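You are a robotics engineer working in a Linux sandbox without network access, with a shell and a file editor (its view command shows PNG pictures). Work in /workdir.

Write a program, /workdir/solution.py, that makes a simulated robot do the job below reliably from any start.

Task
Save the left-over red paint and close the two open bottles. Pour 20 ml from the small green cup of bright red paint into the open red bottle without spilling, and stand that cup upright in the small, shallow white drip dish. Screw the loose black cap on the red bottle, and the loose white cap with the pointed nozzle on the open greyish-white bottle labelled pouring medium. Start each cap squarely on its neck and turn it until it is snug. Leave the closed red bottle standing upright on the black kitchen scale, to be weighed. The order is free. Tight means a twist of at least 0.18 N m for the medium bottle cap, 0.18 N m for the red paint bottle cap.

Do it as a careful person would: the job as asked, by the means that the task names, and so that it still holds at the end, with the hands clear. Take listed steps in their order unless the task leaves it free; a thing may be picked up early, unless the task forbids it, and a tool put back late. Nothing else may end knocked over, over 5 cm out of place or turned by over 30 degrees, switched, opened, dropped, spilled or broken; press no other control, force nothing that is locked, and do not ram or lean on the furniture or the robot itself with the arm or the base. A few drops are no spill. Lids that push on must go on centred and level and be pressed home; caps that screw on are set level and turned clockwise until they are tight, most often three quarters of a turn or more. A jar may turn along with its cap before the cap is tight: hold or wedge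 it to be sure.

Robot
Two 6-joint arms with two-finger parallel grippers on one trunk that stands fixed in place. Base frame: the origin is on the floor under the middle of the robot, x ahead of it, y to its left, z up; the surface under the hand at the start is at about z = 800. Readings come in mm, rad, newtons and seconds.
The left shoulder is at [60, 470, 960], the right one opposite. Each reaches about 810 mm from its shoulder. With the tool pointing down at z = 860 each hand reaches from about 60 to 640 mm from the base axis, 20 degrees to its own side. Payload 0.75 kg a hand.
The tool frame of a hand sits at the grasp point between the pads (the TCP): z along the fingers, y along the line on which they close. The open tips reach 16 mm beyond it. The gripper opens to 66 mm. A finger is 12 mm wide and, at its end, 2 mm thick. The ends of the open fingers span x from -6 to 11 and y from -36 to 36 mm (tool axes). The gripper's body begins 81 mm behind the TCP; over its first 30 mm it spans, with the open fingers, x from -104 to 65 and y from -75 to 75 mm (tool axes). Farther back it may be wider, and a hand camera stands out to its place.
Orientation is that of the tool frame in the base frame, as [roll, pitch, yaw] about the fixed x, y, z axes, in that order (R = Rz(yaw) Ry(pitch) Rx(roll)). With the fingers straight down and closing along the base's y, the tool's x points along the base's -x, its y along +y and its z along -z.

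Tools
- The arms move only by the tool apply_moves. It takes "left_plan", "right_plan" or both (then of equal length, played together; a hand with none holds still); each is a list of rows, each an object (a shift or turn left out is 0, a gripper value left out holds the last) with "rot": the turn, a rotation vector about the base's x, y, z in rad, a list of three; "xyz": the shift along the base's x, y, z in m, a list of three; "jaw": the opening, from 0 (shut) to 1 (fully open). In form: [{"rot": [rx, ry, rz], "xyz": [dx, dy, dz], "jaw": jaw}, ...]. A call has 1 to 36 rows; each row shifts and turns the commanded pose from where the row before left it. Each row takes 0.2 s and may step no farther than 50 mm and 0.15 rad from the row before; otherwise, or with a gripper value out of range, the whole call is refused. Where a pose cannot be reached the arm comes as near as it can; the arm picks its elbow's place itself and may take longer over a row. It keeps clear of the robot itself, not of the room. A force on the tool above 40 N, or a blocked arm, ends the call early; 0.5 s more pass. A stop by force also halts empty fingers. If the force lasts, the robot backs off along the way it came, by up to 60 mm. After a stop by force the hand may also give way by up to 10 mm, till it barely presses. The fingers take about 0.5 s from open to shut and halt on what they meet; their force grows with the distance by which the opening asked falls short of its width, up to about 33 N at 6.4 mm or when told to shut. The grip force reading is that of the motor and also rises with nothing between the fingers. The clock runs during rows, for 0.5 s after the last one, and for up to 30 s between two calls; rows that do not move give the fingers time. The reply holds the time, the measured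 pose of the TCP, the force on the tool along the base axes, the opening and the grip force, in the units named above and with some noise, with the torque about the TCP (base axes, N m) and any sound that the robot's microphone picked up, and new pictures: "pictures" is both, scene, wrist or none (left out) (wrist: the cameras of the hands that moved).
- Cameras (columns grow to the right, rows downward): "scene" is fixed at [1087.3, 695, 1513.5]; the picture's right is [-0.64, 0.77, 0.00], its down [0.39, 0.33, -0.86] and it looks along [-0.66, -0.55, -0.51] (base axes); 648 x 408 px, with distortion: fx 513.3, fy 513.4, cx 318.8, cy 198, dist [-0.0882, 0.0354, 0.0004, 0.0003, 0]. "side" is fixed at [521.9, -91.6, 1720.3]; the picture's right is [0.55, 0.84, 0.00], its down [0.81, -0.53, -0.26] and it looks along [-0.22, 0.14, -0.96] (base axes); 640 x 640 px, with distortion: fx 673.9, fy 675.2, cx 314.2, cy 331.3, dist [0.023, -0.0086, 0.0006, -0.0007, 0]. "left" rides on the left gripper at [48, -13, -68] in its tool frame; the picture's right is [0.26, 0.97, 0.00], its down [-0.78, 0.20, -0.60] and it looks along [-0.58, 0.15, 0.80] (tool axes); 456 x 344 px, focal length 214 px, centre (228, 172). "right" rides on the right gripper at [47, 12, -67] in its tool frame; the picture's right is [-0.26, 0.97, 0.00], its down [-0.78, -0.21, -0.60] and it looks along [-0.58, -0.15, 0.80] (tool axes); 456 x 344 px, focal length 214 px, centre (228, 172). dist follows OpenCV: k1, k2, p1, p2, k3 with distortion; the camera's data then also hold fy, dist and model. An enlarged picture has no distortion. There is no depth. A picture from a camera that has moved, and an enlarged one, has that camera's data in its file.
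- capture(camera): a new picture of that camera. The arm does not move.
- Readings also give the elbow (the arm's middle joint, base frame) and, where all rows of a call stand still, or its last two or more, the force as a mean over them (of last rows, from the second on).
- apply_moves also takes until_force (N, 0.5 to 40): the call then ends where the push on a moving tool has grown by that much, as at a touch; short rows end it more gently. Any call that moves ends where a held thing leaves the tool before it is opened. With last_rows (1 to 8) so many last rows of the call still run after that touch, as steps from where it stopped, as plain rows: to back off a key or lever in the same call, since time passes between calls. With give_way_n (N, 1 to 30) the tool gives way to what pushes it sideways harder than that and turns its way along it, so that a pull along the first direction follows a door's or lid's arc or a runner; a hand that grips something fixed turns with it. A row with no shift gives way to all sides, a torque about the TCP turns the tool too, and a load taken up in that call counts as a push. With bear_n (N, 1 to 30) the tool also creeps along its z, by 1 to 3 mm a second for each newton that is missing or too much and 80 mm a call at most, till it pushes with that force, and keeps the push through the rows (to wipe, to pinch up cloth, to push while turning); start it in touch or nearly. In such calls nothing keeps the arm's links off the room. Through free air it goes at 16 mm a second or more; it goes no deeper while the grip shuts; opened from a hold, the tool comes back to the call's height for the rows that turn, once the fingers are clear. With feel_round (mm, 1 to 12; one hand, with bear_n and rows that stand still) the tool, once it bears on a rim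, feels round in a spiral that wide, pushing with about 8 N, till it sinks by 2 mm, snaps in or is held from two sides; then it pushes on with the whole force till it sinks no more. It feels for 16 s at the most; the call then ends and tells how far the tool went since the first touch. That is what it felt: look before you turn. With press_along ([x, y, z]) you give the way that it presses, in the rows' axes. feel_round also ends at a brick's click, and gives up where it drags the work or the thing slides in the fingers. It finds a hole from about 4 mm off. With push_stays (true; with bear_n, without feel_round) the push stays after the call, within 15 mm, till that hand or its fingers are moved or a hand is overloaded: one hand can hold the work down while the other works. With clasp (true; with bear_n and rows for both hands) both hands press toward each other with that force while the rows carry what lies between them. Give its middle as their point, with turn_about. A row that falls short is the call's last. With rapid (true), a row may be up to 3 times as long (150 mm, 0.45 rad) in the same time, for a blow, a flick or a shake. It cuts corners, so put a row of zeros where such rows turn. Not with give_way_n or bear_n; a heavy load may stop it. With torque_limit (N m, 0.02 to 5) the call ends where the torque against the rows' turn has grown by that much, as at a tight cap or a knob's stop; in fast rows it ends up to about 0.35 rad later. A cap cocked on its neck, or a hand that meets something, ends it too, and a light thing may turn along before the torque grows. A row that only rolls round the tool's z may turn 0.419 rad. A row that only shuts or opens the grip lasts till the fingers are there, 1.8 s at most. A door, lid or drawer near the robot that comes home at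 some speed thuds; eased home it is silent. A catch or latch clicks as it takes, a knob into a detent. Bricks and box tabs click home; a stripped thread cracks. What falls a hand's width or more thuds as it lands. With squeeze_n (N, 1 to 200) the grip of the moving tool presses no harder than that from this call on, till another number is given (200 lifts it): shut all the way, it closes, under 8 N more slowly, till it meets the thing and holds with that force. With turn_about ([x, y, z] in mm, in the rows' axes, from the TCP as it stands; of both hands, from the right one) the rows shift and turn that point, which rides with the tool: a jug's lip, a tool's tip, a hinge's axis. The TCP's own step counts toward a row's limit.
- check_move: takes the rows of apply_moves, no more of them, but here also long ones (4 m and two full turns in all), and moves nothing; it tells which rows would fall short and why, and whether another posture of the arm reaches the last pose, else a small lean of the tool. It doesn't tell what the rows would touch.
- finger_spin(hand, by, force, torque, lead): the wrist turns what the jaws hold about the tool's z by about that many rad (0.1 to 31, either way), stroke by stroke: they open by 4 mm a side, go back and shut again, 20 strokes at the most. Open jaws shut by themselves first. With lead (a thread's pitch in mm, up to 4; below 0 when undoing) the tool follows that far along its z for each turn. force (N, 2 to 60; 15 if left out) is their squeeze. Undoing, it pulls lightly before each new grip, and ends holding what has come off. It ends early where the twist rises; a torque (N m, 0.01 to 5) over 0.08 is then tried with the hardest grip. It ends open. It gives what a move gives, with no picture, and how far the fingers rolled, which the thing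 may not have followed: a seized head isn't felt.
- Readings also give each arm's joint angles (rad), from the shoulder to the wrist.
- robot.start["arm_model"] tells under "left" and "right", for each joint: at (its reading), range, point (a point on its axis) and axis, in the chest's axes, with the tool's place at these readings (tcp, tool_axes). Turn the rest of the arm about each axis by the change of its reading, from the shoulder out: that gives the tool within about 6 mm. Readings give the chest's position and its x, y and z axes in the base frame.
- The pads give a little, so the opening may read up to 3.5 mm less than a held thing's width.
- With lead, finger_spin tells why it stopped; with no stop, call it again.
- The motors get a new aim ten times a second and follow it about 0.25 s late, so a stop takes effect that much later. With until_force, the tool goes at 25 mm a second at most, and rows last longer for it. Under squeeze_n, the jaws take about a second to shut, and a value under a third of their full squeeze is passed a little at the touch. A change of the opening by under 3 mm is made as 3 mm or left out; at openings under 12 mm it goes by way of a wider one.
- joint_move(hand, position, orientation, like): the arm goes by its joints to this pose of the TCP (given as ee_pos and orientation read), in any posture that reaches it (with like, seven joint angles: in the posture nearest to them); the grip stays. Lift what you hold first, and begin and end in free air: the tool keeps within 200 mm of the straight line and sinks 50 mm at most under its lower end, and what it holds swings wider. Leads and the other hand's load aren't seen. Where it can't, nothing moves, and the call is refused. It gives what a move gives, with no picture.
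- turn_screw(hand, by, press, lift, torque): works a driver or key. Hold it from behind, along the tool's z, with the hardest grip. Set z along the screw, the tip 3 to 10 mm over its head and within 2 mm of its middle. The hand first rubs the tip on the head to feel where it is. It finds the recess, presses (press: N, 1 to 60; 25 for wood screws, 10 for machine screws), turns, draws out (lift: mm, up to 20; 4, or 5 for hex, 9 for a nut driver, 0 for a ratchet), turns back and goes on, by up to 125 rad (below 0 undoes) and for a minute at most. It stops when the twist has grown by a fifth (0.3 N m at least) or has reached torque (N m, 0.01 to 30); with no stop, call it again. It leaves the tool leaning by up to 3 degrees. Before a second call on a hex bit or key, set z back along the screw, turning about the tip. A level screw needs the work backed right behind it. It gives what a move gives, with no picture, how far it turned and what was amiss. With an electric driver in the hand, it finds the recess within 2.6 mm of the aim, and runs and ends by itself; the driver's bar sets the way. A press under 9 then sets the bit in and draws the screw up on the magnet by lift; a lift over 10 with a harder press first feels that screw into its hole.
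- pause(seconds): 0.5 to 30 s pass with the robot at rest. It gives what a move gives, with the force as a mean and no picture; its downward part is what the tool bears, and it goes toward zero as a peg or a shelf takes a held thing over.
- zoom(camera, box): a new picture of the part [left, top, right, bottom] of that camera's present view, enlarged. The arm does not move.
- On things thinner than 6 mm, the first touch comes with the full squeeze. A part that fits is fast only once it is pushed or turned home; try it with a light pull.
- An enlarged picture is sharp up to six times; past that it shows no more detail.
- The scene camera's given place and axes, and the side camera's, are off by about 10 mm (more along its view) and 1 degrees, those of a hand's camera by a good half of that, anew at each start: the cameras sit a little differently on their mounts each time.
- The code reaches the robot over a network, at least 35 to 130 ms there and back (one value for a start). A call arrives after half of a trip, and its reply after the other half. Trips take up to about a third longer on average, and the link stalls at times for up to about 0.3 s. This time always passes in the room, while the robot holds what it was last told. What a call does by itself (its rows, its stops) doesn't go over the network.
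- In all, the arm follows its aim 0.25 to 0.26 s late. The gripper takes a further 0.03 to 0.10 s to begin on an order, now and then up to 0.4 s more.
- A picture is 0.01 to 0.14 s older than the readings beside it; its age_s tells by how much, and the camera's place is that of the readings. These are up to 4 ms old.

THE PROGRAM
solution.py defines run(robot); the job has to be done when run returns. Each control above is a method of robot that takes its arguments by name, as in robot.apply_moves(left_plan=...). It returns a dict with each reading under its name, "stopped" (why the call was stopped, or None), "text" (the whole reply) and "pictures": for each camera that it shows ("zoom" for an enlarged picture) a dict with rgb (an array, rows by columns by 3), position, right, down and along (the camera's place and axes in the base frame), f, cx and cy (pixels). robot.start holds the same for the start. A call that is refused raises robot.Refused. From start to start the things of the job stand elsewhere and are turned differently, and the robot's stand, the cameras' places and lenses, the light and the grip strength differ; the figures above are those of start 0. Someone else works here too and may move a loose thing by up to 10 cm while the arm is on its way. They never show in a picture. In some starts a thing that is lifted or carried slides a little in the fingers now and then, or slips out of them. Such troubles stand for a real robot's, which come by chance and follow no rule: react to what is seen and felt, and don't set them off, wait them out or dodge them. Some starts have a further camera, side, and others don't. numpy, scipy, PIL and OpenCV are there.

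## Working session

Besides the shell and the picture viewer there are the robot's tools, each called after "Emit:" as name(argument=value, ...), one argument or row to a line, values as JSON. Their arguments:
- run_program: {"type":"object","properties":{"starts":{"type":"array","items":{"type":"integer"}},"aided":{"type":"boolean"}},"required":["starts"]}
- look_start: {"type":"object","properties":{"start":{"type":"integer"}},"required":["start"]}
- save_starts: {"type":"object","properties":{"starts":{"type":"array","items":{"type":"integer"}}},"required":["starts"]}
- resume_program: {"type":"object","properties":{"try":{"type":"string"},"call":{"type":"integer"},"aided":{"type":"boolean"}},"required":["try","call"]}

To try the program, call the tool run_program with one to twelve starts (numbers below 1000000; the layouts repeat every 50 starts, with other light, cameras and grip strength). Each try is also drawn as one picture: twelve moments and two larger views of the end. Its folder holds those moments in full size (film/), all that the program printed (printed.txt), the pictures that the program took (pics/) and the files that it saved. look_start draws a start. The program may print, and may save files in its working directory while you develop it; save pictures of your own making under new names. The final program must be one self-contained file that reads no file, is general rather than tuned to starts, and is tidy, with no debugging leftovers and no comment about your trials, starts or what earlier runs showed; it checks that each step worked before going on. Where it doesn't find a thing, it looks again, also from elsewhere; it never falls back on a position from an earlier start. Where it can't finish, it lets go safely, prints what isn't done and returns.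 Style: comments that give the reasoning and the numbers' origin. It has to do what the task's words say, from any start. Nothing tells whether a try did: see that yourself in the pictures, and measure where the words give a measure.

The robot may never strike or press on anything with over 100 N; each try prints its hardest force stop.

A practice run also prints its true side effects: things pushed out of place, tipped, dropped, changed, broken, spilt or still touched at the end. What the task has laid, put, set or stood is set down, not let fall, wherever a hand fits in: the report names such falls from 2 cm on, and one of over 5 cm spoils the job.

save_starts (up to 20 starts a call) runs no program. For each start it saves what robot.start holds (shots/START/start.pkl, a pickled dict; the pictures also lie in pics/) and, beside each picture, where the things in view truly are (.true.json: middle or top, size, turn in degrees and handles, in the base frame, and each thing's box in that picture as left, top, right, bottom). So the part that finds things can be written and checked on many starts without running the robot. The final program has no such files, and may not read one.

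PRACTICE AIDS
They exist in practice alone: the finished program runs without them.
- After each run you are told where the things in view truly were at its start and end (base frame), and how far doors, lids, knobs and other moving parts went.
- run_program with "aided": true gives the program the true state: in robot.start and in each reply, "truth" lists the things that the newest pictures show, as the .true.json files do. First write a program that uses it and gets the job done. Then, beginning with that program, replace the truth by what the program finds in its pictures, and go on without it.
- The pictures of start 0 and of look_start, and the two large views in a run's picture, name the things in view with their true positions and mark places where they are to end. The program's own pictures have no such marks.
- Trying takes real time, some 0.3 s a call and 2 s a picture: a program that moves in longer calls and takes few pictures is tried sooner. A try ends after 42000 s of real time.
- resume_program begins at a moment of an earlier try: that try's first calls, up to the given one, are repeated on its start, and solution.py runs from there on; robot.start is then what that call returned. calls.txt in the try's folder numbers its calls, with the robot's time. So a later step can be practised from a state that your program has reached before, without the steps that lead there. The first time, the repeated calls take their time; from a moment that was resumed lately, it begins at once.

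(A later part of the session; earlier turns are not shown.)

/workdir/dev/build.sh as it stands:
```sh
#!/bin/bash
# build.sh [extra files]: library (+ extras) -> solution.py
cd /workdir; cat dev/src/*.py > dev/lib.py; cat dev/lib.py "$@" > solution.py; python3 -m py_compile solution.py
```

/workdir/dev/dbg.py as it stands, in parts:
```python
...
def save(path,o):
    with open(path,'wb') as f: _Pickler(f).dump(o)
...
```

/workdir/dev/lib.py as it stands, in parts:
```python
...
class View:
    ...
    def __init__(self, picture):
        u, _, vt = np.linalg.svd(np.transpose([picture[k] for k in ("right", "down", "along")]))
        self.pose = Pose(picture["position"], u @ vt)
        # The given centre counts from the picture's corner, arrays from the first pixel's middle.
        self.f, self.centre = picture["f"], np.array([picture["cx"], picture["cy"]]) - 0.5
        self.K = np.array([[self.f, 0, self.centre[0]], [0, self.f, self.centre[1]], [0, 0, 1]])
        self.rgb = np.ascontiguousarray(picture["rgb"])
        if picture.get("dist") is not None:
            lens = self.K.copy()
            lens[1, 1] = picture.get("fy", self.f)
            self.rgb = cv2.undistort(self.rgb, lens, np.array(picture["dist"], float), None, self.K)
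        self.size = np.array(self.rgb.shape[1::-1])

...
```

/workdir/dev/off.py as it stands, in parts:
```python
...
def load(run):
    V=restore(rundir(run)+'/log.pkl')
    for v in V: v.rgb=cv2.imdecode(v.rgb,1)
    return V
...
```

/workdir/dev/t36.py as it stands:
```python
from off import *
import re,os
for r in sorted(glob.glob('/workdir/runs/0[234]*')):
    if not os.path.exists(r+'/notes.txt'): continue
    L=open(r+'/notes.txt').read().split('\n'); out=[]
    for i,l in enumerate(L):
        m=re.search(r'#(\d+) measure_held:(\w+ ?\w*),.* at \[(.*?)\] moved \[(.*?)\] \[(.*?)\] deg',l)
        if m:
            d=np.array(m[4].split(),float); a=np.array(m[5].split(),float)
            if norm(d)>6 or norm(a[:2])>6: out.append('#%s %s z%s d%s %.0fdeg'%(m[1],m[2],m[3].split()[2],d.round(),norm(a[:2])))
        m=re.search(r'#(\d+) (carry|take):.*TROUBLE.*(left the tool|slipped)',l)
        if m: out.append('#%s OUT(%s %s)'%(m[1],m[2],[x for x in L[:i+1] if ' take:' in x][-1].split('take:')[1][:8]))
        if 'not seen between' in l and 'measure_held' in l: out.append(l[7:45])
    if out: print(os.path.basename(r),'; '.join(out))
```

```bash
cd /workdir; cp -r dev/src dev/src_047; dev/build.sh; wc -l solution.py; awk 'length>120' solution.py | wc -l; grep -n -i -E "open\(|pickle|truth|debug|todo|\.png|\.json" solution.py; cd dev; timeout 300 python3 t36.py 2>&1 | tail -50 | cut -c1-190
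```

```text
2186 solution.py
0
1242:    def in_the_open(self, thing):
026_start0 #626 OUT(carry medium b)
029_start61 #404 OUT(carry medium b)
029_start65 #165 cup z832.4 d[-0.  4.  5.] 8deg; #423 white cap z985.4 d[-2. -1. -0.] 10deg
033_start67 #217 red bottle z825.5 d[-2.  1.  6.] 0deg; #354 OUT(take medium b)
033_start69 #535 white cap z986.5 d[-2. -0.  2.] 10deg
033_start71 #204 OUT(carry red bott)
033_start72 #231 cup z818.1 d[-6. -3. -1.] 7deg
036_start66 #210 cup z808.8 d[ 0. -4.  5.] 9deg; #564 white cap z988.8 d[-3. -1.  3.] 11deg
036_start70 #57 red bottle z835.3 d[ 7. -2. -5.] 3deg
036_start75 #189 cup z808.1 d[ 7. -0.  6.] 7deg; #205 cup z807.9 d[-2. -3.  6.] 7deg
036_start76 #108 cup z946.8 d[-2. -5. -4.] 14deg
037_start77 #175 cup z806.5 d[-1. -3.  6.] 4deg; #537 black cap z979.6 d[4. 2. 1.] 21deg; #636 black cap z972.4 d[ 8.  2. -3.] 8deg; #643 black cap z822.8 d[-2.  0.  3.] 19deg
037_start79 #274 cup z806.4 d[-4.  1.  9.] 14deg; #281 cup z822.4 d[ 0. -4.  3.] 13deg; #335 cup z806.6 d[ 5. -3.  7.] 9deg
037_start80 #308 red bottle z814. d[ 11.  -8. -26.] 9deg; #309 OUT(carry red bott); #335 OUT(take medium b)
038_start70 #417 OUT(carry medium b)
044_start78 #45 OUT(take red bott); #99 red bottle z818.6 d[-4.  2. -5.] 2deg
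045_start78 #224 red bottle z812.3 d[-0.  3. -6.] 1deg; #362 medium bottle z817.6 d[6. 8. 1.] 4deg; #375 medium bottle z803.8 d[-4. -7.  2.] 3deg
045_start87 #38 OUT(carry red bott); #344 OUT(carry red bott)
046_start88 #62 measure_held:red bottle,left TROUB; #63 OUT(carry red bott); #244 cup z957.5 d[4. 2. 5.] 8deg
046_start90 #279 black cap z966.5 d[ 0.  0. -6.] 2deg; #479 OUT(carry medium b)
046_start93 #529 white cap z985.7 d[-3. -1.  1.] 18deg
046_start94 #205 cup z806.8 d[-4.  4.  6.] 9deg; #258 red bottle z806.1 d[ -1.   0. -13.] 0deg
047_start96 #214 cup z805.3 d[2. 1. 6.] 5deg; #223 cup z831.2 d[ 2. -6.  7.] 8deg; #238 cup z811.5 d[-4.  7.  4.] 13deg; #660 OUT(take medium b)
```

```bash
cd /workdir; python3 - <<'E'
import ast,re,collections
src=open('solution.py').read(); tree=ast.parse(src)
names=collections.Counter(re.findall(r'[A-Za-z_]\w*',src))
for n in ast.walk(tree):
    if isinstance(n,(ast.FunctionDef,ast.ClassDef)) and names[n.name]<2: print('unused def',n.name)
    if isinstance(n,ast.Name) and isinstance(n.ctx,ast.Store) and names[n.id]<2: print('unused name',n.id,n.lineno)
    if isinstance(n,ast.Attribute) and isinstance(n.ctx,ast.Store) and names[n.attr]<2: print('unused attr',n.attr,n.lineno)
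    if isinstance(n,(ast.Import,ast.ImportFrom)):
        for a in n.names:
            if names[(a.asname or a.name)]<2: print('unused import',a.name)
# locals assigned and never read, and arguments never read
for f in ast.walk(tree):
    if isinstance(f,ast.FunctionDef):
        st={n.id for n in ast.walk(f) if isinstance(n,ast.Name) and isinstance(n.ctx,ast.Store)}|{a.arg for a in f.args.args}
        ld={n.id for n in ast.walk(f) if isinstance(n,ast.Name) and isinstance(n.ctx,ast.Load)}
        if st-ld-{'_','self'}: print(f.name,f.lineno,st-ld-{'_','self'})
E
```

```text
unused def __mul__
```

Emit:
run_program(
  starts=[200,203,208,210,214,217,220,223,226,229,231,234],
  aided=false,
)

```text
start 200: the program ran to its end; ended at 852 s after 537 calls; force stops 0; side effects: none; picture: runs/048_start200/film.png
truly, at the start (base frame, mm): red paint cup middle [486.0, 87.0, 827.0], turned -118.0 degrees; red paint bottle middle [259.0, -27.0, 874.0], turned -72.0 degrees; shallow drip dish middle [571.0, 161.0, 806.0], turned 22.0 degrees; pouring medium bottle middle [490.0, -57.0, 880.0], turned 80.0 degrees; kitchen scale pan top [398.0, 250.0, 818.0], turned -90.0 degrees; kitchen scale tare button middle [294.0, 195.0, 819.0], slid to -0.0 (shut 0.0, open 2.0); red paint bottle cap middle [360.0, -140.0, 808.0], turned -90.0 degrees; medium bottle cap middle [370.0, -250.0, 823.0], turned -90.0 degrees; kitchen scale middle [380.0, 250.0, 809.0], turned -90.0 degrees
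truly, at the end (base frame, mm): red paint cup middle [571.0, 160.0, 831.0], turned -101.0 degrees; red paint bottle middle [400.0, 248.0, 892.0], turned -40.0 degrees; shallow drip dish middle [571.0, 161.0, 806.0], turned 21.0 degrees; pouring medium bottle middle [491.0, -57.0, 880.0], turned 72.0 degrees; kitchen scale pan top [398.0, 250.0, 818.0], turned -90.0 degrees; red paint bottle cap middle [400.0, 248.0, 962.0], turned 160.0 degrees; turntable middle [400.0, 680.0, 866.0], turned to -0.0 degrees (shut 0.0, open 360.0); small empty cup middle [300.0, -660.0, 827.0], turned -90.0 degrees; turntable base middle [400.0, 680.0, 826.0], turned -90.0 degrees; kitchen scale middle [380.0, 250.0, 809.0], turned -90.0 degrees; kitchen scale tare button middle [294.0, 195.0, 819.0], slid to -0.0 (shut 0.0, open 2.0); empty pouring cup middle [620.0, 470.0, 842.0], turned -90.0 degrees
truly, parts that move: kitchen scale tare button slides from 0 (shut) to 2 (open) mm: -0 at the start, -0 to -0 on the way, -0 at the end; turntable turns from 0 (shut) to 360 (open) degrees: -0 at the start, -0 to -0 on the way, -0 at the end; airbrush trigger slides from 0 (shut) to 4 (open) mm: -0 at the start, -0 to -0 on the way, -0 at the end
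19.5 ml poured

start 203: the program ran to its end; ended at 957 s after 607 calls; force stops 0; side effects: none; picture: runs/048_start203/film.png
truly, at the start (base frame, mm): red paint cup middle [317.0, 128.0, 827.0], turned 21.0 degrees; red paint bottle middle [376.0, -22.0, 874.0], turned 168.0 degrees; shallow drip dish middle [458.0, 130.0, 806.0], turned -11.0 degrees; pouring medium bottle middle [497.0, -123.0, 880.0], turned 178.0 degrees; kitchen scale pan top [398.0, 300.0, 818.0], turned -90.0 degrees; red paint bottle cap middle [360.0, -90.0, 808.0], turned -90.0 degrees; medium bottle cap middle [370.0, -200.0, 823.0], turned -90.0 degrees; kitchen scale tare button middle [294.0, 245.0, 819.0], slid to -0.0 (shut 0.0, open 2.0); kitchen scale middle [380.0, 300.0, 809.0], turned -90.0 degrees
truly, at the end (base frame, mm): red paint cup middle [454.0, 132.0, 831.0], turned 79.0 degrees; red paint bottle middle [398.0, 299.0, 892.0], turned -175.0 degrees; shallow drip dish middle [455.0, 131.0, 806.0], turned -14.0 degrees; pouring medium bottle middle [496.0, -124.0, 880.0], turned 174.0 degrees; kitchen scale pan top [398.0, 300.0, 818.0], turned -90.0 degrees; red paint bottle cap middle [398.0, 299.0, 962.0], turned -173.0 degrees; small empty cup middle [300.0, -610.0, 827.0], turned -90.0 degrees; kitchen scale middle [380.0, 300.0, 809.0], turned -90.0 degrees; kitchen scale tare button middle [294.0, 245.0, 819.0], slid to -0.0 (shut 0.0, open 2.0); turntable middle [400.0, 730.0, 866.0], turned to -0.0 degrees (shut 0.0, open 360.0); turntable base middle [400.0, 730.0, 826.0], turned -90.0 degrees; medium bottle cap middle [496.0, -124.0, 972.0], turned 147.0 degrees; air hose middle [591.0, -566.0, 804.0]; yellow paint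 bottle cap middle [340.0, -880.0, 944.0], turned -89.0 degrees
truly, parts that move: kitchen scale tare button slides from 0 (shut) to 2 (open) mm: -0 at the start, -0 to -0 on the way, -0 at the end; turntable turns from 0 (shut) to 360 (open) degrees: -0 at the start, -0 to -0 on the way, -0 at the end; airbrush trigger slides from 0 (shut) to 4 (open) mm: -0 at the start, -0 to -0 on the way, -0 at the end
18.8 ml poured
Trying to stand the cup in the dish: the cup can't be set down there as it is held

start 208: the program ran to its end; ended at 908 s after 573 calls; force stops 0; side effects: none; picture: runs/048_start208/film.png
truly, at the start (base frame, mm): red paint cup middle [292.0, 24.0, 827.0], turned -51.0 degrees; red paint bottle middle [412.0, -75.0, 874.0], turned 154.0 degrees; shallow drip dish middle [467.0, 84.0, 806.0], turned -121.0 degrees; pouring medium bottle middle [487.0, -242.0, 880.0], turned 9.0 degrees; kitchen scale pan top [398.0, 250.0, 818.0], turned -90.0 degrees; kitchen scale tare button middle [294.0, 195.0, 819.0], slid to -0.0 (shut 0.0, open 2.0); medium bottle cap middle [370.0, -250.0, 823.0], turned -90.0 degrees; red paint bottle cap middle [360.0, -140.0, 808.0], turned -90.0 degrees; kitchen scale middle [380.0, 250.0, 809.0], turned -90.0 degrees
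truly, at the end (base frame, mm): red paint cup middle [467.0, 86.0, 831.0], turned -3.0 degrees; red paint bottle middle [399.0, 249.0, 892.0], turned 152.0 degrees; shallow drip dish middle [466.0, 87.0, 806.0], turned -124.0 degrees; pouring medium bottle middle [487.0, -241.0, 880.0], turned 8.0 degrees; kitchen scale pan top [398.0, 250.0, 818.0], turned -90.0 degrees; red paint bottle cap middle [399.0, 249.0, 962.0], turned 167.0 degrees; medium bottle cap middle [487.0, -241.0, 972.0], turned 145.0 degrees; turntable middle [400.0, 680.0, 866.0], turned to -0.0 degrees (shut 0.0, open 360.0); small empty cup middle [300.0, -660.0, 827.0], turned -90.0 degrees; kitchen scale middle [380.0, 250.0, 809.0], turned -90.0 degrees; kitchen scale tare button middle [294.0, 195.0, 819.0], slid to -0.0 (shut 0.0, open 2.0); empty pouring cup middle [620.0, 470.0, 842.0], turned -90.0 degrees
truly, parts that move: kitchen scale tare button slides from 0 (shut) to 2 (open) mm: -0 at the start, -0 to -0 on the way, -0 at the end; turntable turns from 0 (shut) to 360 (open) degrees: -0 at the start, -0 to -0 on the way, -0 at the end; airbrush trigger slides from 0 (shut) to 4 (open) mm: -0 at the start, -0 to -0 on the way, -0 at the end
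18.8 ml poured

start 210: the program ran to its end; ended at 848 s after 541 calls; force stops 0; side effects: none; picture: runs/048_start210/film.png
truly, at the start (base frame, mm): red paint cup middle [291.0, 67.0, 827.0], turned -32.0 degrees; red paint bottle middle [305.0, -25.0, 874.0], turned -102.0 degrees; shallow drip dish middle [619.0, 63.0, 806.0], turned 131.0 degrees; pouring medium bottle middle [394.0, -76.0, 880.0], turned 0.0 degrees; kitchen scale pan top [398.0, 250.0, 818.0], turned -90.0 degrees; kitchen scale tare button middle [294.0, 195.0, 819.0], slid to -0.0 (shut 0.0, open 2.0); red paint bottle cap middle [360.0, -140.0, 808.0], turned -90.0 degrees; medium bottle cap middle [370.0, -250.0, 823.0], turned -90.0 degrees; kitchen scale middle [380.0, 250.0, 809.0], turned -90.0 degrees
truly, at the end (base frame, mm): red paint cup middle [612.0, 64.0, 831.0], turned 122.0 degrees; red paint bottle middle [398.0, 248.0, 892.0], turned -68.0 degrees; shallow drip dish middle [614.0, 64.0, 806.0], turned 128.0 degrees; pouring medium bottle middle [394.0, -76.0, 880.0], turned -8.0 degrees; kitchen scale pan top [398.0, 250.0, 818.0], turned -90.0 degrees; red paint bottle cap middle [398.0, 248.0, 962.0], turned -83.0 degrees; turntable middle [400.0, 680.0, 866.0], turned to -0.0 degrees (shut 0.0, open 360.0); small empty cup middle [300.0, -660.0, 827.0], turned -90.0 degrees; turntable base middle [400.0, 680.0, 826.0], turned -90.0 degrees; kitchen scale middle [380.0, 250.0, 809.0], turned -90.0 degrees; kitchen scale tare button middle [294.0, 195.0, 819.0], slid to -0.0 (shut 0.0, open 2.0); empty pouring cup middle [620.0, 470.0, 842.0], turned -90.0 degrees; medium bottle cap middle [394.0, -76.0, 972.0], turned 161.0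 degrees
truly, parts that move: kitchen scale tare button slides from 0 (shut) to 2 (open) mm: -0 at the start, -0 to -0 on the way, -0 at the end; turntable turns from 0 (shut) to 360 (open) degrees: -0 at the start, -0 to -0 on the way, -0 at the end; airbrush trigger slides from 0 (shut) to 4 (open) mm: -0 at the start, -0 to -0 on the way, -0 at the end
18.8 ml poured

start 214: the program ran to its end; ended at 892 s after 561 calls; force stops 0; side effects: none; picture: runs/048_start214/film.png
truly, at the start (base frame, mm): red paint cup middle [348.0, 71.0, 827.0], turned 18.0 degrees; red paint bottle middle [416.0, -61.0, 874.0], turned -140.0 degrees; shallow drip dish middle [468.0, 107.0, 806.0], turned 28.0 degrees; pouring medium bottle middle [484.0, -200.0, 880.0], turned 36.0 degrees; kitchen scale pan top [398.0, 250.0, 818.0], turned -90.0 degrees; red paint bottle cap middle [360.0, -140.0, 808.0], turned -90.0 degrees; turntable middle [400.0, 680.0, 866.0], turned to -0.0 degrees (shut 0.0, open 360.0); medium bottle cap middle [370.0, -250.0, 823.0], turned -90.0 degrees; kitchen scale middle [380.0, 250.0, 809.0], turned -90.0 degrees; turntable base middle [400.0, 680.0, 826.0], turned -90.0 degrees; kitchen scale tare button middle [294.0, 195.0, 819.0], slid to -0.0 (shut 0.0, open 2.0)
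truly, at the end (base frame, mm): red paint cup middle [468.0, 109.0, 831.0], turned 12.0 degrees; red paint bottle middle [398.0, 249.0, 892.0], turned -119.0 degrees; shallow drip dish middle [467.0, 107.0, 806.0], turned 24.0 degrees; pouring medium bottle middle [484.0, -198.0, 880.0], turned 43.0 degrees; red paint bottle cap middle [398.0, 249.0, 962.0], turned 167.0 degrees; turntable middle [400.0, 680.0, 866.0], turned to -0.0 degrees (shut 0.0, open 360.0); small empty cup middle [300.0, -660.0, 827.0], turned -90.0 degrees; medium bottle cap middle [484.0, -198.0, 972.0], turned 134.0 degrees; kitchen scale middle [380.0, 250.0, 809.0], turned -90.0 degrees; turntable base middle [400.0, 680.0, 826.0], turned -90.0 degrees; kitchen scale tare button middle [294.0, 195.0, 819.0], slid to -0.0 (shut 0.0, open 2.0); empty pouring cup middle [620.0, 470.0, 842.0], turned -90.0 degrees
truly, parts that move: turntable turns from 0 (shut) to 360 (open) degrees: -0 at the start, -0 to -0 on the way, -0 at the end; kitchen scale tare button slides from 0 (shut) to 2 (open) mm: -0 at the start, -0 to -0 on the way, -0 at the end; airbrush trigger slides from 0 (shut) to 4 (open) mm: -0 at the start, -0 to -0 on the way, -0 at the end
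20.3 ml poured

start 217: the program ran to its end; ended at 838 s after 526 calls; force stops 0; side effects: none; picture: runs/048_start217/film.png
truly, at the start (base frame, mm): red paint cup middle [354.0, 106.0, 827.0], turned -70.0 degrees; red paint bottle middle [288.0, -123.0, 874.0], turned -98.0 degrees; shallow drip dish middle [590.0, 145.0, 806.0], turned 41.0 degrees; pouring medium bottle middle [442.0, -232.0, 880.0], turned 86.0 degrees; kitchen scale pan top [398.0, 250.0, 818.0], turned -90.0 degrees; medium bottle cap middle [370.0, -250.0, 823.0], turned -90.0 degrees; red paint bottle cap middle [360.0, -140.0, 808.0], turned -90.0 degrees; turntable middle [400.0, 680.0, 866.0], turned to -0.0 degrees (shut 0.0, open 360.0); kitchen scale middle [380.0, 250.0, 809.0], turned -90.0 degrees; kitchen scale tare button middle [294.0, 195.0, 819.0], slid to -0.0 (shut 0.0, open 2.0)
truly, at the end (base frame, mm): red paint cup middle [591.0, 146.0, 831.0], turned 120.0 degrees; red paint bottle middle [400.0, 248.0, 892.0], turned -59.0 degrees; shallow drip dish middle [590.0, 145.0, 806.0], turned 41.0 degrees; pouring medium bottle middle [442.0, -232.0, 880.0], turned 88.0 degrees; red paint bottle cap middle [400.0, 248.0, 962.0], turned 86.0 degrees; medium bottle cap middle [442.0, -232.0, 972.0], turned 167.0 degrees; turntable middle [400.0, 680.0, 866.0], turned to -0.0 degrees (shut 0.0, open 360.0); small empty cup middle [300.0, -660.0, 827.0], turned -90.0 degrees; kitchen scale middle [380.0, 250.0, 809.0], turned -90.0 degrees; kitchen scale tare button middle [294.0, 195.0, 819.0], slid to -0.0 (shut 0.0, open 2.0); empty pouring cup middle [620.0, 470.0, 842.0], turned -90.0 degrees
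truly, parts that move: turntable turns from 0 (shut) to 360 (open) degrees: -0 at the start, -0 to -0 on the way, -0 at the end; kitchen scale tare button slides from 0 (shut) to 2 (open) mm: -0 at the start, -0 to -0 on the way, -0 at the end; airbrush trigger slides from 0 (shut) to 4 (open) mm: -0 at the start, -0 to -0 on the way, -0 at the end
18.8 ml poured

start 220: the program ran to its end; ended at 938 s after 567 calls; force stops 0; side effects: none; picture: runs/048_start220/film.png
truly, at the start (base frame, mm): red paint cup middle [402.0, 170.0, 827.0], turned -63.0 degrees; red paint bottle middle [290.0, -37.0, 874.0], turned 86.0 degrees; shallow drip dish middle [584.0, 181.0, 806.0], turned 152.0 degrees; pouring medium bottle middle [479.0, -75.0, 880.0], turned -53.0 degrees; kitchen scale pan top [398.0, 350.0, 818.0], turned -90.0 degrees; medium bottle cap middle [370.0, -150.0, 823.0], turned -90.0 degrees; red paint bottle cap middle [360.0, -40.0, 808.0], turned -90.0 degrees; kitchen scale tare button middle [294.0, 295.0, 819.0], slid to -0.0 (shut 0.0, open 2.0); kitchen scale middle [380.0, 350.0, 809.0], turned -90.0 degrees
truly, at the end (base frame, mm): red paint cup middle [584.0, 180.0, 831.0], turned -177.0 degrees; red paint bottle middle [400.0, 349.0, 892.0], turned 127.0 degrees; shallow drip dish middle [584.0, 181.0, 806.0], turned 152.0 degrees; pouring medium bottle middle [481.0, -72.0, 880.0], turned -52.0 degrees; kitchen scale pan top [398.0, 350.0, 818.0], turned -90.0 degrees; red paint bottle cap middle [400.0, 349.0, 962.0], turned -13.0 degrees; small empty cup middle [300.0, -560.0, 827.0], turned -90.0 degrees; kitchen scale middle [380.0, 350.0, 809.0], turned -90.0 degrees; kitchen scale tare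 button middle [294.0, 295.0, 819.0], slid to -0.0 (shut 0.0, open 2.0); yellow paint bottle cap middle [340.0, -830.0, 944.0], turned -89.0 degrees; turntable middle [400.0, 780.0, 866.0], turned to -0.0 degrees (shut 0.0, open 360.0); turquoise paint bottle cap middle [450.0, -830.0, 944.0], turned -68.0 degrees; air hose middle [591.0, -515.0, 804.0]; empty pouring cup middle [620.0, 570.0, 842.0], turned -90.0 degrees; yellow paint bottle middle [340.0, -830.0, 874.0], turned -89.0 degrees
truly, parts that move: kitchen scale tare button slides from 0 (shut) to 2 (open) mm: -0 at the start, -0 to -0 on the way, -0 at the end; turntable turns from 0 (shut) to 360 (open) degrees: -0 at the start, -0 to -0 on the way, -0 at the end; airbrush trigger slides from 0 (shut) to 4 (open) mm: -0 at the start, -0 to -0 on the way, -0 at the end
19.5 ml poured

start 223: the program ran to its end; ended at 1081 s after 693 calls; force stops 0; side effects: none; picture: runs/048_start223/film.png
truly, at the start (base frame, mm): red paint cup middle [439.0, 46.0, 827.0], turned -138.0 degrees; red paint bottle middle [425.0, -99.0, 874.0], turned -10.0 degrees; shallow drip dish middle [581.0, -34.0, 806.0], turned -20.0 degrees; pouring medium bottle middle [449.0, -219.0, 880.0], turned 65.0 degrees; kitchen scale pan top [398.0, 200.0, 818.0], turned -90.0 degrees; medium bottle cap middle [370.0, -300.0, 823.0], turned -90.0 degrees; turntable middle [400.0, 630.0, 866.0], turned to -0.0 degrees (shut 0.0, open 360.0); red paint bottle cap middle [360.0, -190.0, 808.0], turned -90.0 degrees; turntable base middle [400.0, 630.0, 826.0], turned -90.0 degrees; kitchen scale middle [380.0, 200.0, 809.0], turned -90.0 degrees
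truly, at the end (base frame, mm): red paint cup middle [580.0, -36.0, 831.0], turned -161.0 degrees; red paint bottle middle [400.0, 200.0, 892.0], turned 8.0 degrees; shallow drip dish middle [581.0, -34.0, 806.0], turned -20.0 degrees; pouring medium bottle middle [450.0, -219.0, 880.0], turned 67.0 degrees; kitchen scale pan top [398.0, 200.0, 818.0], turned -90.0 degrees; turntable middle [400.0, 630.0, 866.0], turned to -0.0 degrees (shut 0.0, open 360.0); red paint bottle cap middle [400.0, 200.0, 962.0], turned 165.0 degrees; medium bottle cap middle [450.0, -219.0, 972.0], turned -177.0 degrees; turntable base middle [400.0, 630.0, 826.0], turned -90.0 degrees; small empty cup middle [300.0, -710.0, 827.0], turned -90.0 degrees; kitchen scale middle [380.0, 200.0, 809.0], turned -90.0 degrees; empty pouring cup middle [620.0, 420.0, 842.0], turned -90.0 degrees; kitchen scale tare button middle [294.0, 145.0, 819.0], slid to -0.0 (shut 0.0, open 2.0)
truly, parts that move: turntable turns from 0 (shut) to 360 (open) degrees: -0 at the start, -0 to -0 on the way, -0 at the end; kitchen scale tare button slides from 0 (shut) to 2 (open) mm: -0 at the start, -0 to -0 on the way, -0 at the end; airbrush trigger slides from 0 (shut) to 4 (open) mm: -0 at the start, -0 to -0 on the way, -0 at the end
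18.8 ml poured
Trying to close the red bottle: the left arm fell short of its aim

start 226: the program ran to its end; ended at 970 s after 565 calls; force stops 0; side effects: none; picture: runs/048_start226/film.png
truly, at the start (base frame, mm): red paint cup middle [295.0, 89.0, 827.0], turned 4.0 degrees; red paint bottle middle [407.0, -21.0, 874.0], turned 124.0 degrees; shallow drip dish middle [585.0, 97.0, 806.0], turned 84.0 degrees; pouring medium bottle middle [513.0, -77.0, 880.0], turned 162.0 degrees; kitchen scale pan top [398.0, 250.0, 818.0], turned -90.0 degrees; kitchen scale tare button middle [294.0, 195.0, 819.0], slid to -0.0 (shut 0.0, open 2.0); red paint bottle cap middle [360.0, -140.0, 808.0], turned -90.0 degrees; medium bottle cap middle [370.0, -250.0, 823.0], turned -90.0 degrees; kitchen scale middle [380.0, 250.0, 809.0], turned -90.0 degrees
truly, at the end (base frame, mm): red paint cup middle [581.0, 92.0, 831.0], turned 136.0 degrees; red paint bottle middle [400.0, 250.0, 892.0], turned 137.0 degrees; shallow drip dish middle [581.0, 91.0, 806.0], turned 80.0 degrees; pouring medium bottle middle [514.0, -75.0, 880.0], turned 157.0 degrees; kitchen scale pan top [398.0, 250.0, 818.0], turned -90.0 degrees; red paint bottle cap middle [400.0, 250.0, 962.0], turned 160.0 degrees; turntable middle [400.0, 680.0, 866.0], turned to -0.0 degrees (shut 0.0, open 360.0); small empty cup middle [300.0, -660.0, 827.0], turned -90.0 degrees; turntable base middle [400.0, 680.0, 826.0], turned -90.0 degrees; kitchen scale middle [380.0, 250.0, 809.0], turned -90.0 degrees; kitchen scale tare button middle [294.0, 195.0, 819.0], slid to -0.0 (shut 0.0, open 2.0); empty pouring cup middle [620.0, 470.0, 842.0], turned -90.0 degrees
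truly, parts that move: kitchen scale tare button slides from 0 (shut) to 2 (open) mm: -0 at the start, -0 to -0 on the way, -0 at the end; turntable turns from 0 (shut) to 360 (open) degrees: -0 at the start, -0 to -0 on the way, -0 at the end; airbrush trigger slides from 0 (shut) to 4 (open) mm: -0 at the start, -0 to -0 on the way, -0 at the end
18.8 ml poured

start 229: the program ran to its end; ended at 1008 s after 622 calls; force stops 0; side effects: none; picture: runs/048_start229/film.png
truly, at the start (base frame, mm): red paint cup middle [419.0, 147.0, 827.0], turned 79.0 degrees; red paint bottle middle [306.0, 84.0, 874.0], turned 67.0 degrees; shallow drip dish middle [604.0, 153.0, 806.0], turned 72.0 degrees; pouring medium bottle middle [440.0, -71.0, 880.0], turned -102.0 degrees; kitchen scale pan top [398.0, 350.0, 818.0], turned -90.0 degrees; small empty cup middle [300.0, -560.0, 827.0], turned -90.0 degrees; kitchen scale tare button middle [294.0, 295.0, 819.0], slid to -0.0 (shut 0.0, open 2.0); red paint bottle cap middle [360.0, -40.0, 808.0], turned -90.0 degrees; yellow paint bottle cap middle [340.0, -830.0, 944.0], turned -89.0 degrees; kitchen scale middle [380.0, 350.0, 809.0], turned -90.0 degrees
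truly, at the end (base frame, mm): red paint cup middle [603.0, 154.0, 831.0], turned 120.0 degrees; red paint bottle middle [399.0, 350.0, 892.0], turned 107.0 degrees; shallow drip dish middle [605.0, 153.0, 806.0], turned 71.0 degrees; pouring medium bottle middle [441.0, -70.0, 880.0], turned -109.0 degrees; kitchen scale pan top [398.0, 350.0, 818.0], turned -90.0 degrees; red paint bottle cap middle [399.0, 350.0, 962.0], turned -14.0 degrees; small empty cup middle [300.0, -560.0, 827.0], turned -90.0 degrees; kitchen scale middle [380.0, 350.0, 809.0], turned -90.0 degrees; kitchen scale tare button middle [294.0, 295.0, 819.0], slid to -0.0 (shut 0.0, open 2.0); yellow paint bottle cap middle [340.0, -830.0, 944.0], turned -89.0 degrees; turntable middle [400.0, 780.0, 866.0], turned to -0.0 degrees (shut 0.0, open 360.0); turquoise paint bottle cap middle [450.0, -830.0, 944.0], turned -68.0 degrees; air hose middle [591.0, -515.0, 804.0]; empty pouring cup middle [620.0, 570.0, 842.0], turned -90.0 degrees; yellow paint bottle middle [340.0, -830.0, 874.0], turned -89.0 degrees
truly, parts that move: kitchen scale tare button slides from 0 (shut) to 2 (open) mm: -0 at the start, -0 to -0 on the way, -0 at the end; turntable turns from 0 (shut) to 360 (open) degrees: -0 at the start, -0 to -0 on the way, -0 at the end; airbrush trigger slides from 0 (shut) to 4 (open) mm: -0 at the start, -0 to -0 on the way, -0 at the end
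21.8 ml poured

start 231: the program ran to its end; ended at 857 s after 536 calls; force stops 0; side effects: none; picture: runs/048_start231/film.png
truly, at the start (base frame, mm): red paint cup middle [257.0, 29.0, 827.0], turned 83.0 degrees; red paint bottle middle [339.0, -56.0, 874.0], turned -12.0 degrees; shallow drip dish middle [522.0, 82.0, 806.0], turned -30.0 degrees; pouring medium bottle middle [446.0, -304.0, 880.0], turned 156.0 degrees; kitchen scale pan top [398.0, 250.0, 818.0], turned -90.0 degrees; medium bottle cap middle [370.0, -250.0, 823.0], turned -90.0 degrees; red paint bottle cap middle [360.0, -140.0, 808.0], turned -90.0 degrees; turntable middle [400.0, 680.0, 866.0], turned to -0.0 degrees (shut 0.0, open 360.0); turntable base middle [400.0, 680.0, 826.0], turned -90.0 degrees; kitchen scale middle [380.0, 250.0, 809.0], turned -90.0 degrees; kitchen scale tare button middle [294.0, 195.0, 819.0], slid to -0.0 (shut 0.0, open 2.0)
truly, at the end (base frame, mm): red paint cup middle [523.0, 84.0, 831.0], turned 79.0 degrees; red paint bottle middle [398.0, 248.0, 892.0], turned 9.0 degrees; shallow drip dish middle [522.0, 82.0, 806.0], turned -30.0 degrees; pouring medium bottle middle [446.0, -305.0, 880.0], turned 151.0 degrees; medium bottle cap middle [446.0, -305.0, 972.0], turned 143.0 degrees; red paint bottle cap middle [398.0, 248.0, 962.0], turned 168.0 degrees; turntable middle [400.0, 680.0, 866.0], turned to -0.0 degrees (shut 0.0, open 360.0); small empty cup middle [300.0, -660.0, 827.0], turned -90.0 degrees; turntable base middle [400.0, 680.0, 826.0], turned -90.0 degrees; kitchen scale middle [380.0, 250.0, 809.0], turned -90.0 degrees; kitchen scale tare button middle [294.0, 195.0, 819.0], slid to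 -0.0 (shut 0.0, open 2.0); empty pouring cup middle [620.0, 470.0, 842.0], turned -90.0 degrees
truly, parts that move: turntable turns from 0 (shut) to 360 (open) degrees: -0 at the start, -0 to -0 on the way, -0 at the end; kitchen scale tare button slides from 0 (shut) to 2 (open) mm: -0 at the start, -0 to -0 on the way, -0 at the end; airbrush trigger slides from 0 (shut) to 4 (open) mm: -0 at the start, -0 to -0 on the way, -0 at the end
20.3 ml poured

start 234: the program ran to its end; ended at 945 s after 561 calls; force stops 0; side effects: none; picture: runs/048_start234/film.png
truly, at the start (base frame, mm): red paint cup middle [281.0, 73.0, 827.0], turned -134.0 degrees; red paint bottle middle [331.0, -16.0, 874.0], turned 148.0 degrees; shallow drip dish middle [503.0, -26.0, 806.0], turned 47.0 degrees; pouring medium bottle middle [474.0, -128.0, 880.0], turned -106.0 degrees; kitchen scale pan top [398.0, 250.0, 818.0], turned -90.0 degrees; red paint bottle cap middle [360.0, -140.0, 808.0], turned -90.0 degrees; kitchen scale tare button middle [294.0, 195.0, 819.0], slid to -0.0 (shut 0.0, open 2.0); medium bottle cap middle [370.0, -250.0, 823.0], turned -90.0 degrees; kitchen scale middle [380.0, 250.0, 809.0], turned -90.0 degrees
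truly, at the end (base frame, mm): red paint cup middle [502.0, -24.0, 831.0], turned 125.0 degrees; red paint bottle middle [400.0, 248.0, 892.0], turned 145.0 degrees; shallow drip dish middle [502.0, -24.0, 806.0], turned 47.0 degrees; pouring medium bottle middle [474.0, -128.0, 880.0], turned -117.0 degrees; red paint bottle cap middle [400.0, 248.0, 962.0], turned -174.0 degrees; turntable middle [400.0, 680.0, 866.0], turned to -0.0 degrees (shut 0.0, open 360.0); small empty cup middle [300.0, -660.0, 827.0], turned -90.0 degrees; kitchen scale middle [380.0, 250.0, 809.0], turned -90.0 degrees; kitchen scale tare button middle [294.0, 195.0, 819.0], slid to -0.0 (shut 0.0, open 2.0); medium bottle cap middle [474.0, -128.0, 972.0], turned 153.0 degrees; empty pouring cup middle [620.0, 470.0, 842.0], turned -90.0 degrees
truly, parts that move: kitchen scale tare button slides from 0 (shut) to 2 (open) mm: -0 at the start, -0 to -0 on the way, -0 at the end; turntable turns from 0 (shut) to 360 (open) degrees: -0 at the start, -0 to -0 on the way, -0 at the end; airbrush trigger slides from 0 (shut) to 4 (open) mm: -0 at the start, -0 to -0 on the way, -0 at the end
18.8 ml poured
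```

```bash
cd /workdir; ls runs/048_start200/pics | tail -12; ls runs/048_start200/film | tail -2; python3 - <<'E'
from PIL import Image, ImageDraw
import glob
S=(200,203,208,210,214,217,220,223,226,229,231,234)
ims=[Image.open(sorted(glob.glob(f'runs/048_start{s}/film/*.png'))[-1]).convert('RGB') for s in S]
print(ims[0].size)
w,h=ims[0].size
for part in (0,1):
    out=Image.new('RGB',(w*2,h*3))
    for k,(s,im) in enumerate(list(zip(S,ims))[part*6:part*6+6]):
        ImageDraw.Draw(im).text((5,20),str(s),fill=(255,255,0)); out.paste(im,((k%2)*w,(k//2)*h))
    out.save(f'dev/m{part+1}.png')
E
```

```text
566_zoom.json
566_zoom.png
567_zoom.json
567_zoom.png
568_zoom.json
568_zoom.png
569_zoom.json
569_zoom.png
570_zoom.json
570_zoom.png
571_zoom.json
571_zoom.png
10_767s.png
11_852s.png
(640, 400)
```

View /workdir/dev/m1.png

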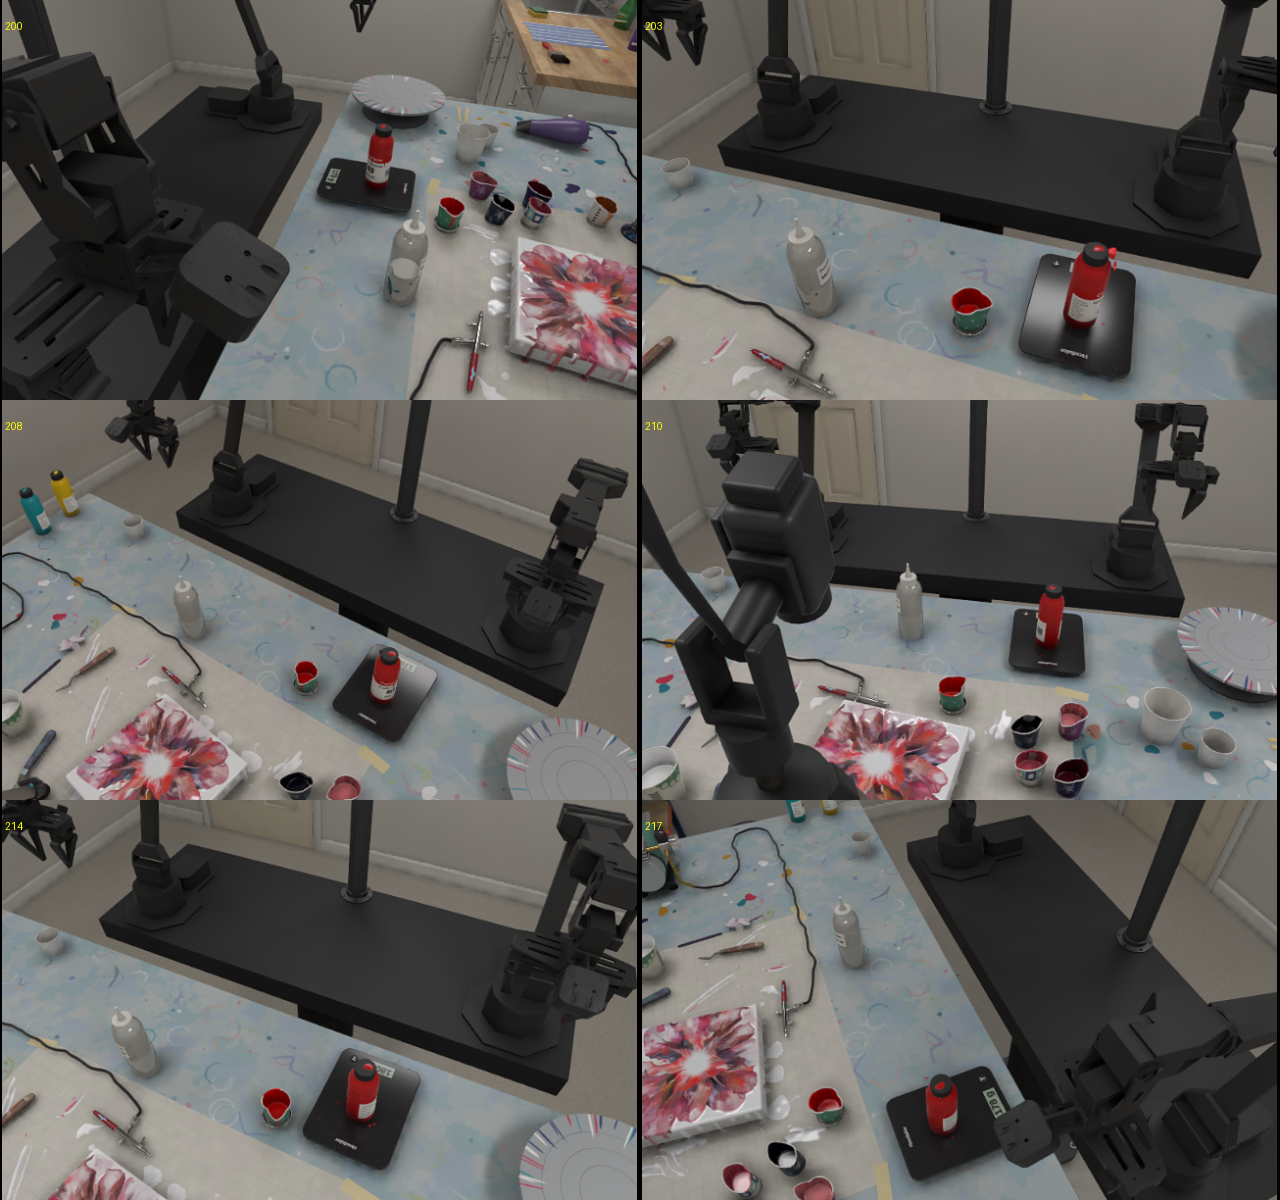

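View /workdir/dev/m2.png

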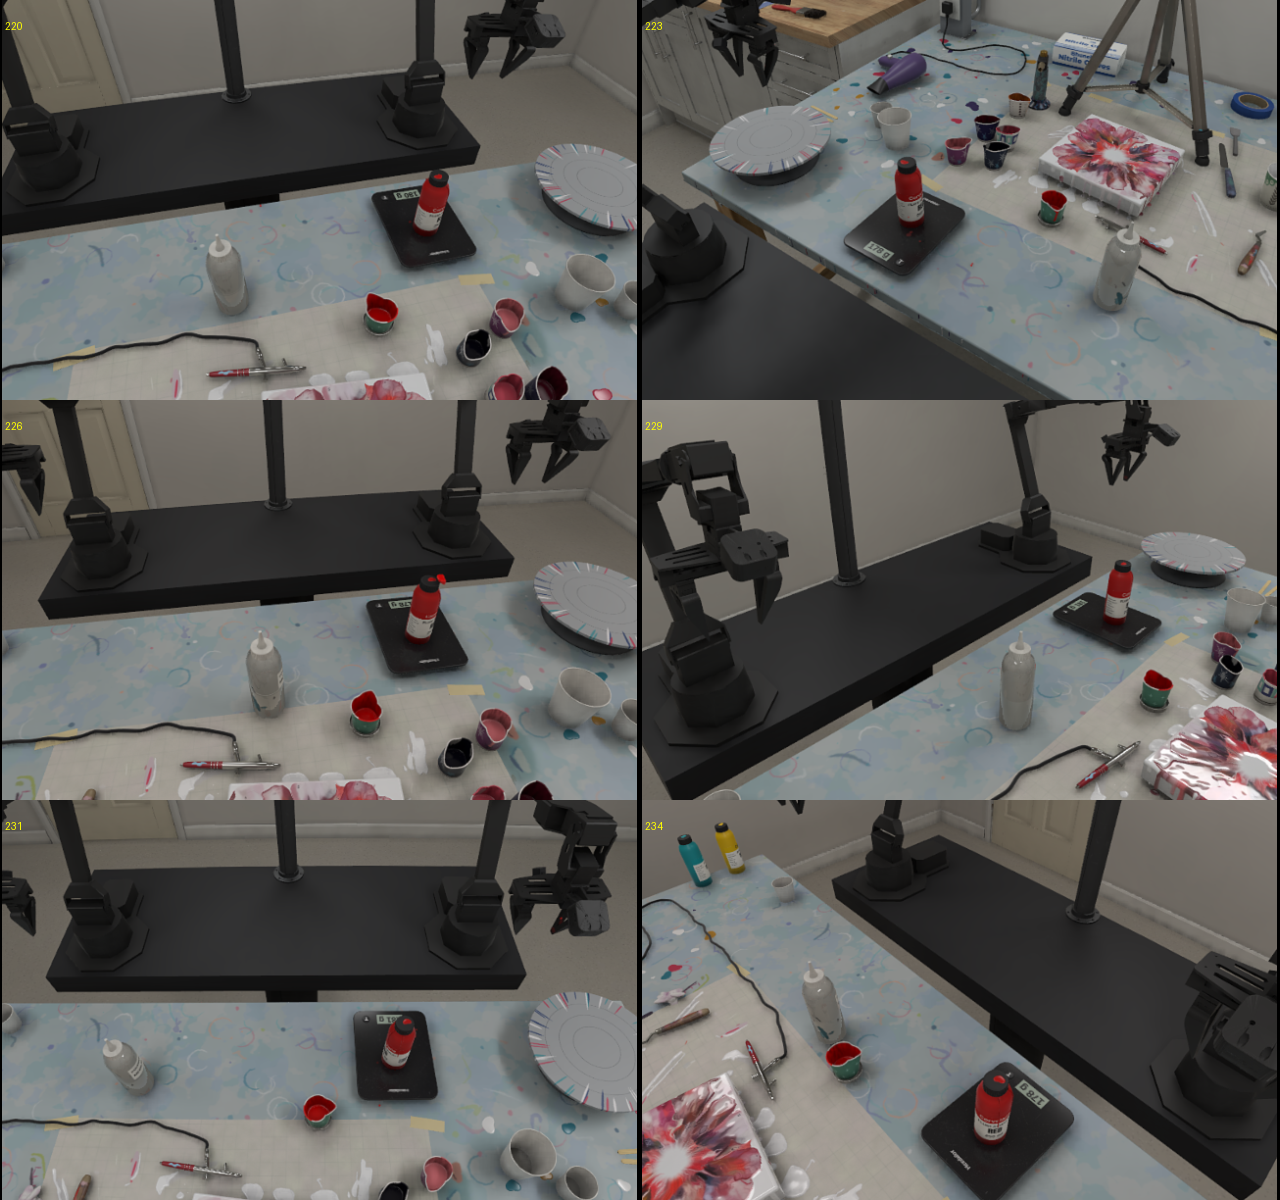

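```bash
cd /workdir; python3 - <<'E'
import glob,json,numpy as np,cv2
S={200:(400,248),203:(398,299),208:(399,249),210:(398,248),214:(398,249),217:(400,248),220:(400,349),223:(400,200),226:(400,250),229:(399,350),231:(398,248),234:(400,248)}
tiles=[]
for s,(x,y) in S.items():
    im=cv2.imread(sorted(glob.glob(f'runs/048_start{s}/film/*.png'))[-1])
    fs=sorted(glob.glob(f'runs/048_start{s}/pics/*_zoom.json'),key=lambda f:int(f.split('/')[-1].split('_')[0]))[-8:]
    row=[]
    for group in (fs[:4],fs[4:]):
        best=None
        for f in group:
            c=json.load(open(f)); d=np.array([x,y,880.])-c['position']; z=d@c['along']
            img=cv2.imread(f[:-5]+'.png'); h,w=img.shape[:2]
            u,v=c['cx']+c['f']*(d@c['right'])/z,c['cy']+c['f']*(d@c['down'])/z
            m=min(u,w-u,v,h-v)
            if best is None or m>best[0]: best=m,img,u,v,c['f']*130/z
        _,img,u,v,r=best
        M=np.array([[105/r,0,105-u*105/r],[0,105/r,105-v*105/r]])
        row.append(cv2.warpAffine(img,M,(210,210),flags=cv2.INTER_CUBIC))
    t=np.hstack(row); cv2.putText(t,str(s),(3,14),0,0.5,(0,255,255),1); tiles.append(t)
cv2.imwrite('dev/m1.png',np.vstack([np.hstack(tiles[k:k+3]) for k in range(0,12,3)]))
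crops=[]
for s,(u,v) in {203:(450,290),214:(362,295),226:(428,210)}.items():
    im=cv2.imread(sorted(glob.glob(f'runs/048_start{s}/film/*.png'))[-1])
    crops.append(cv2.resize(im[v-70:v+70,u-70:u+70],None,fx=3,fy=3,interpolation=cv2.INTER_CUBIC))
cv2.imwrite('dev/m2.png',np.hstack(crops))
E
```

```text
(no output)
```

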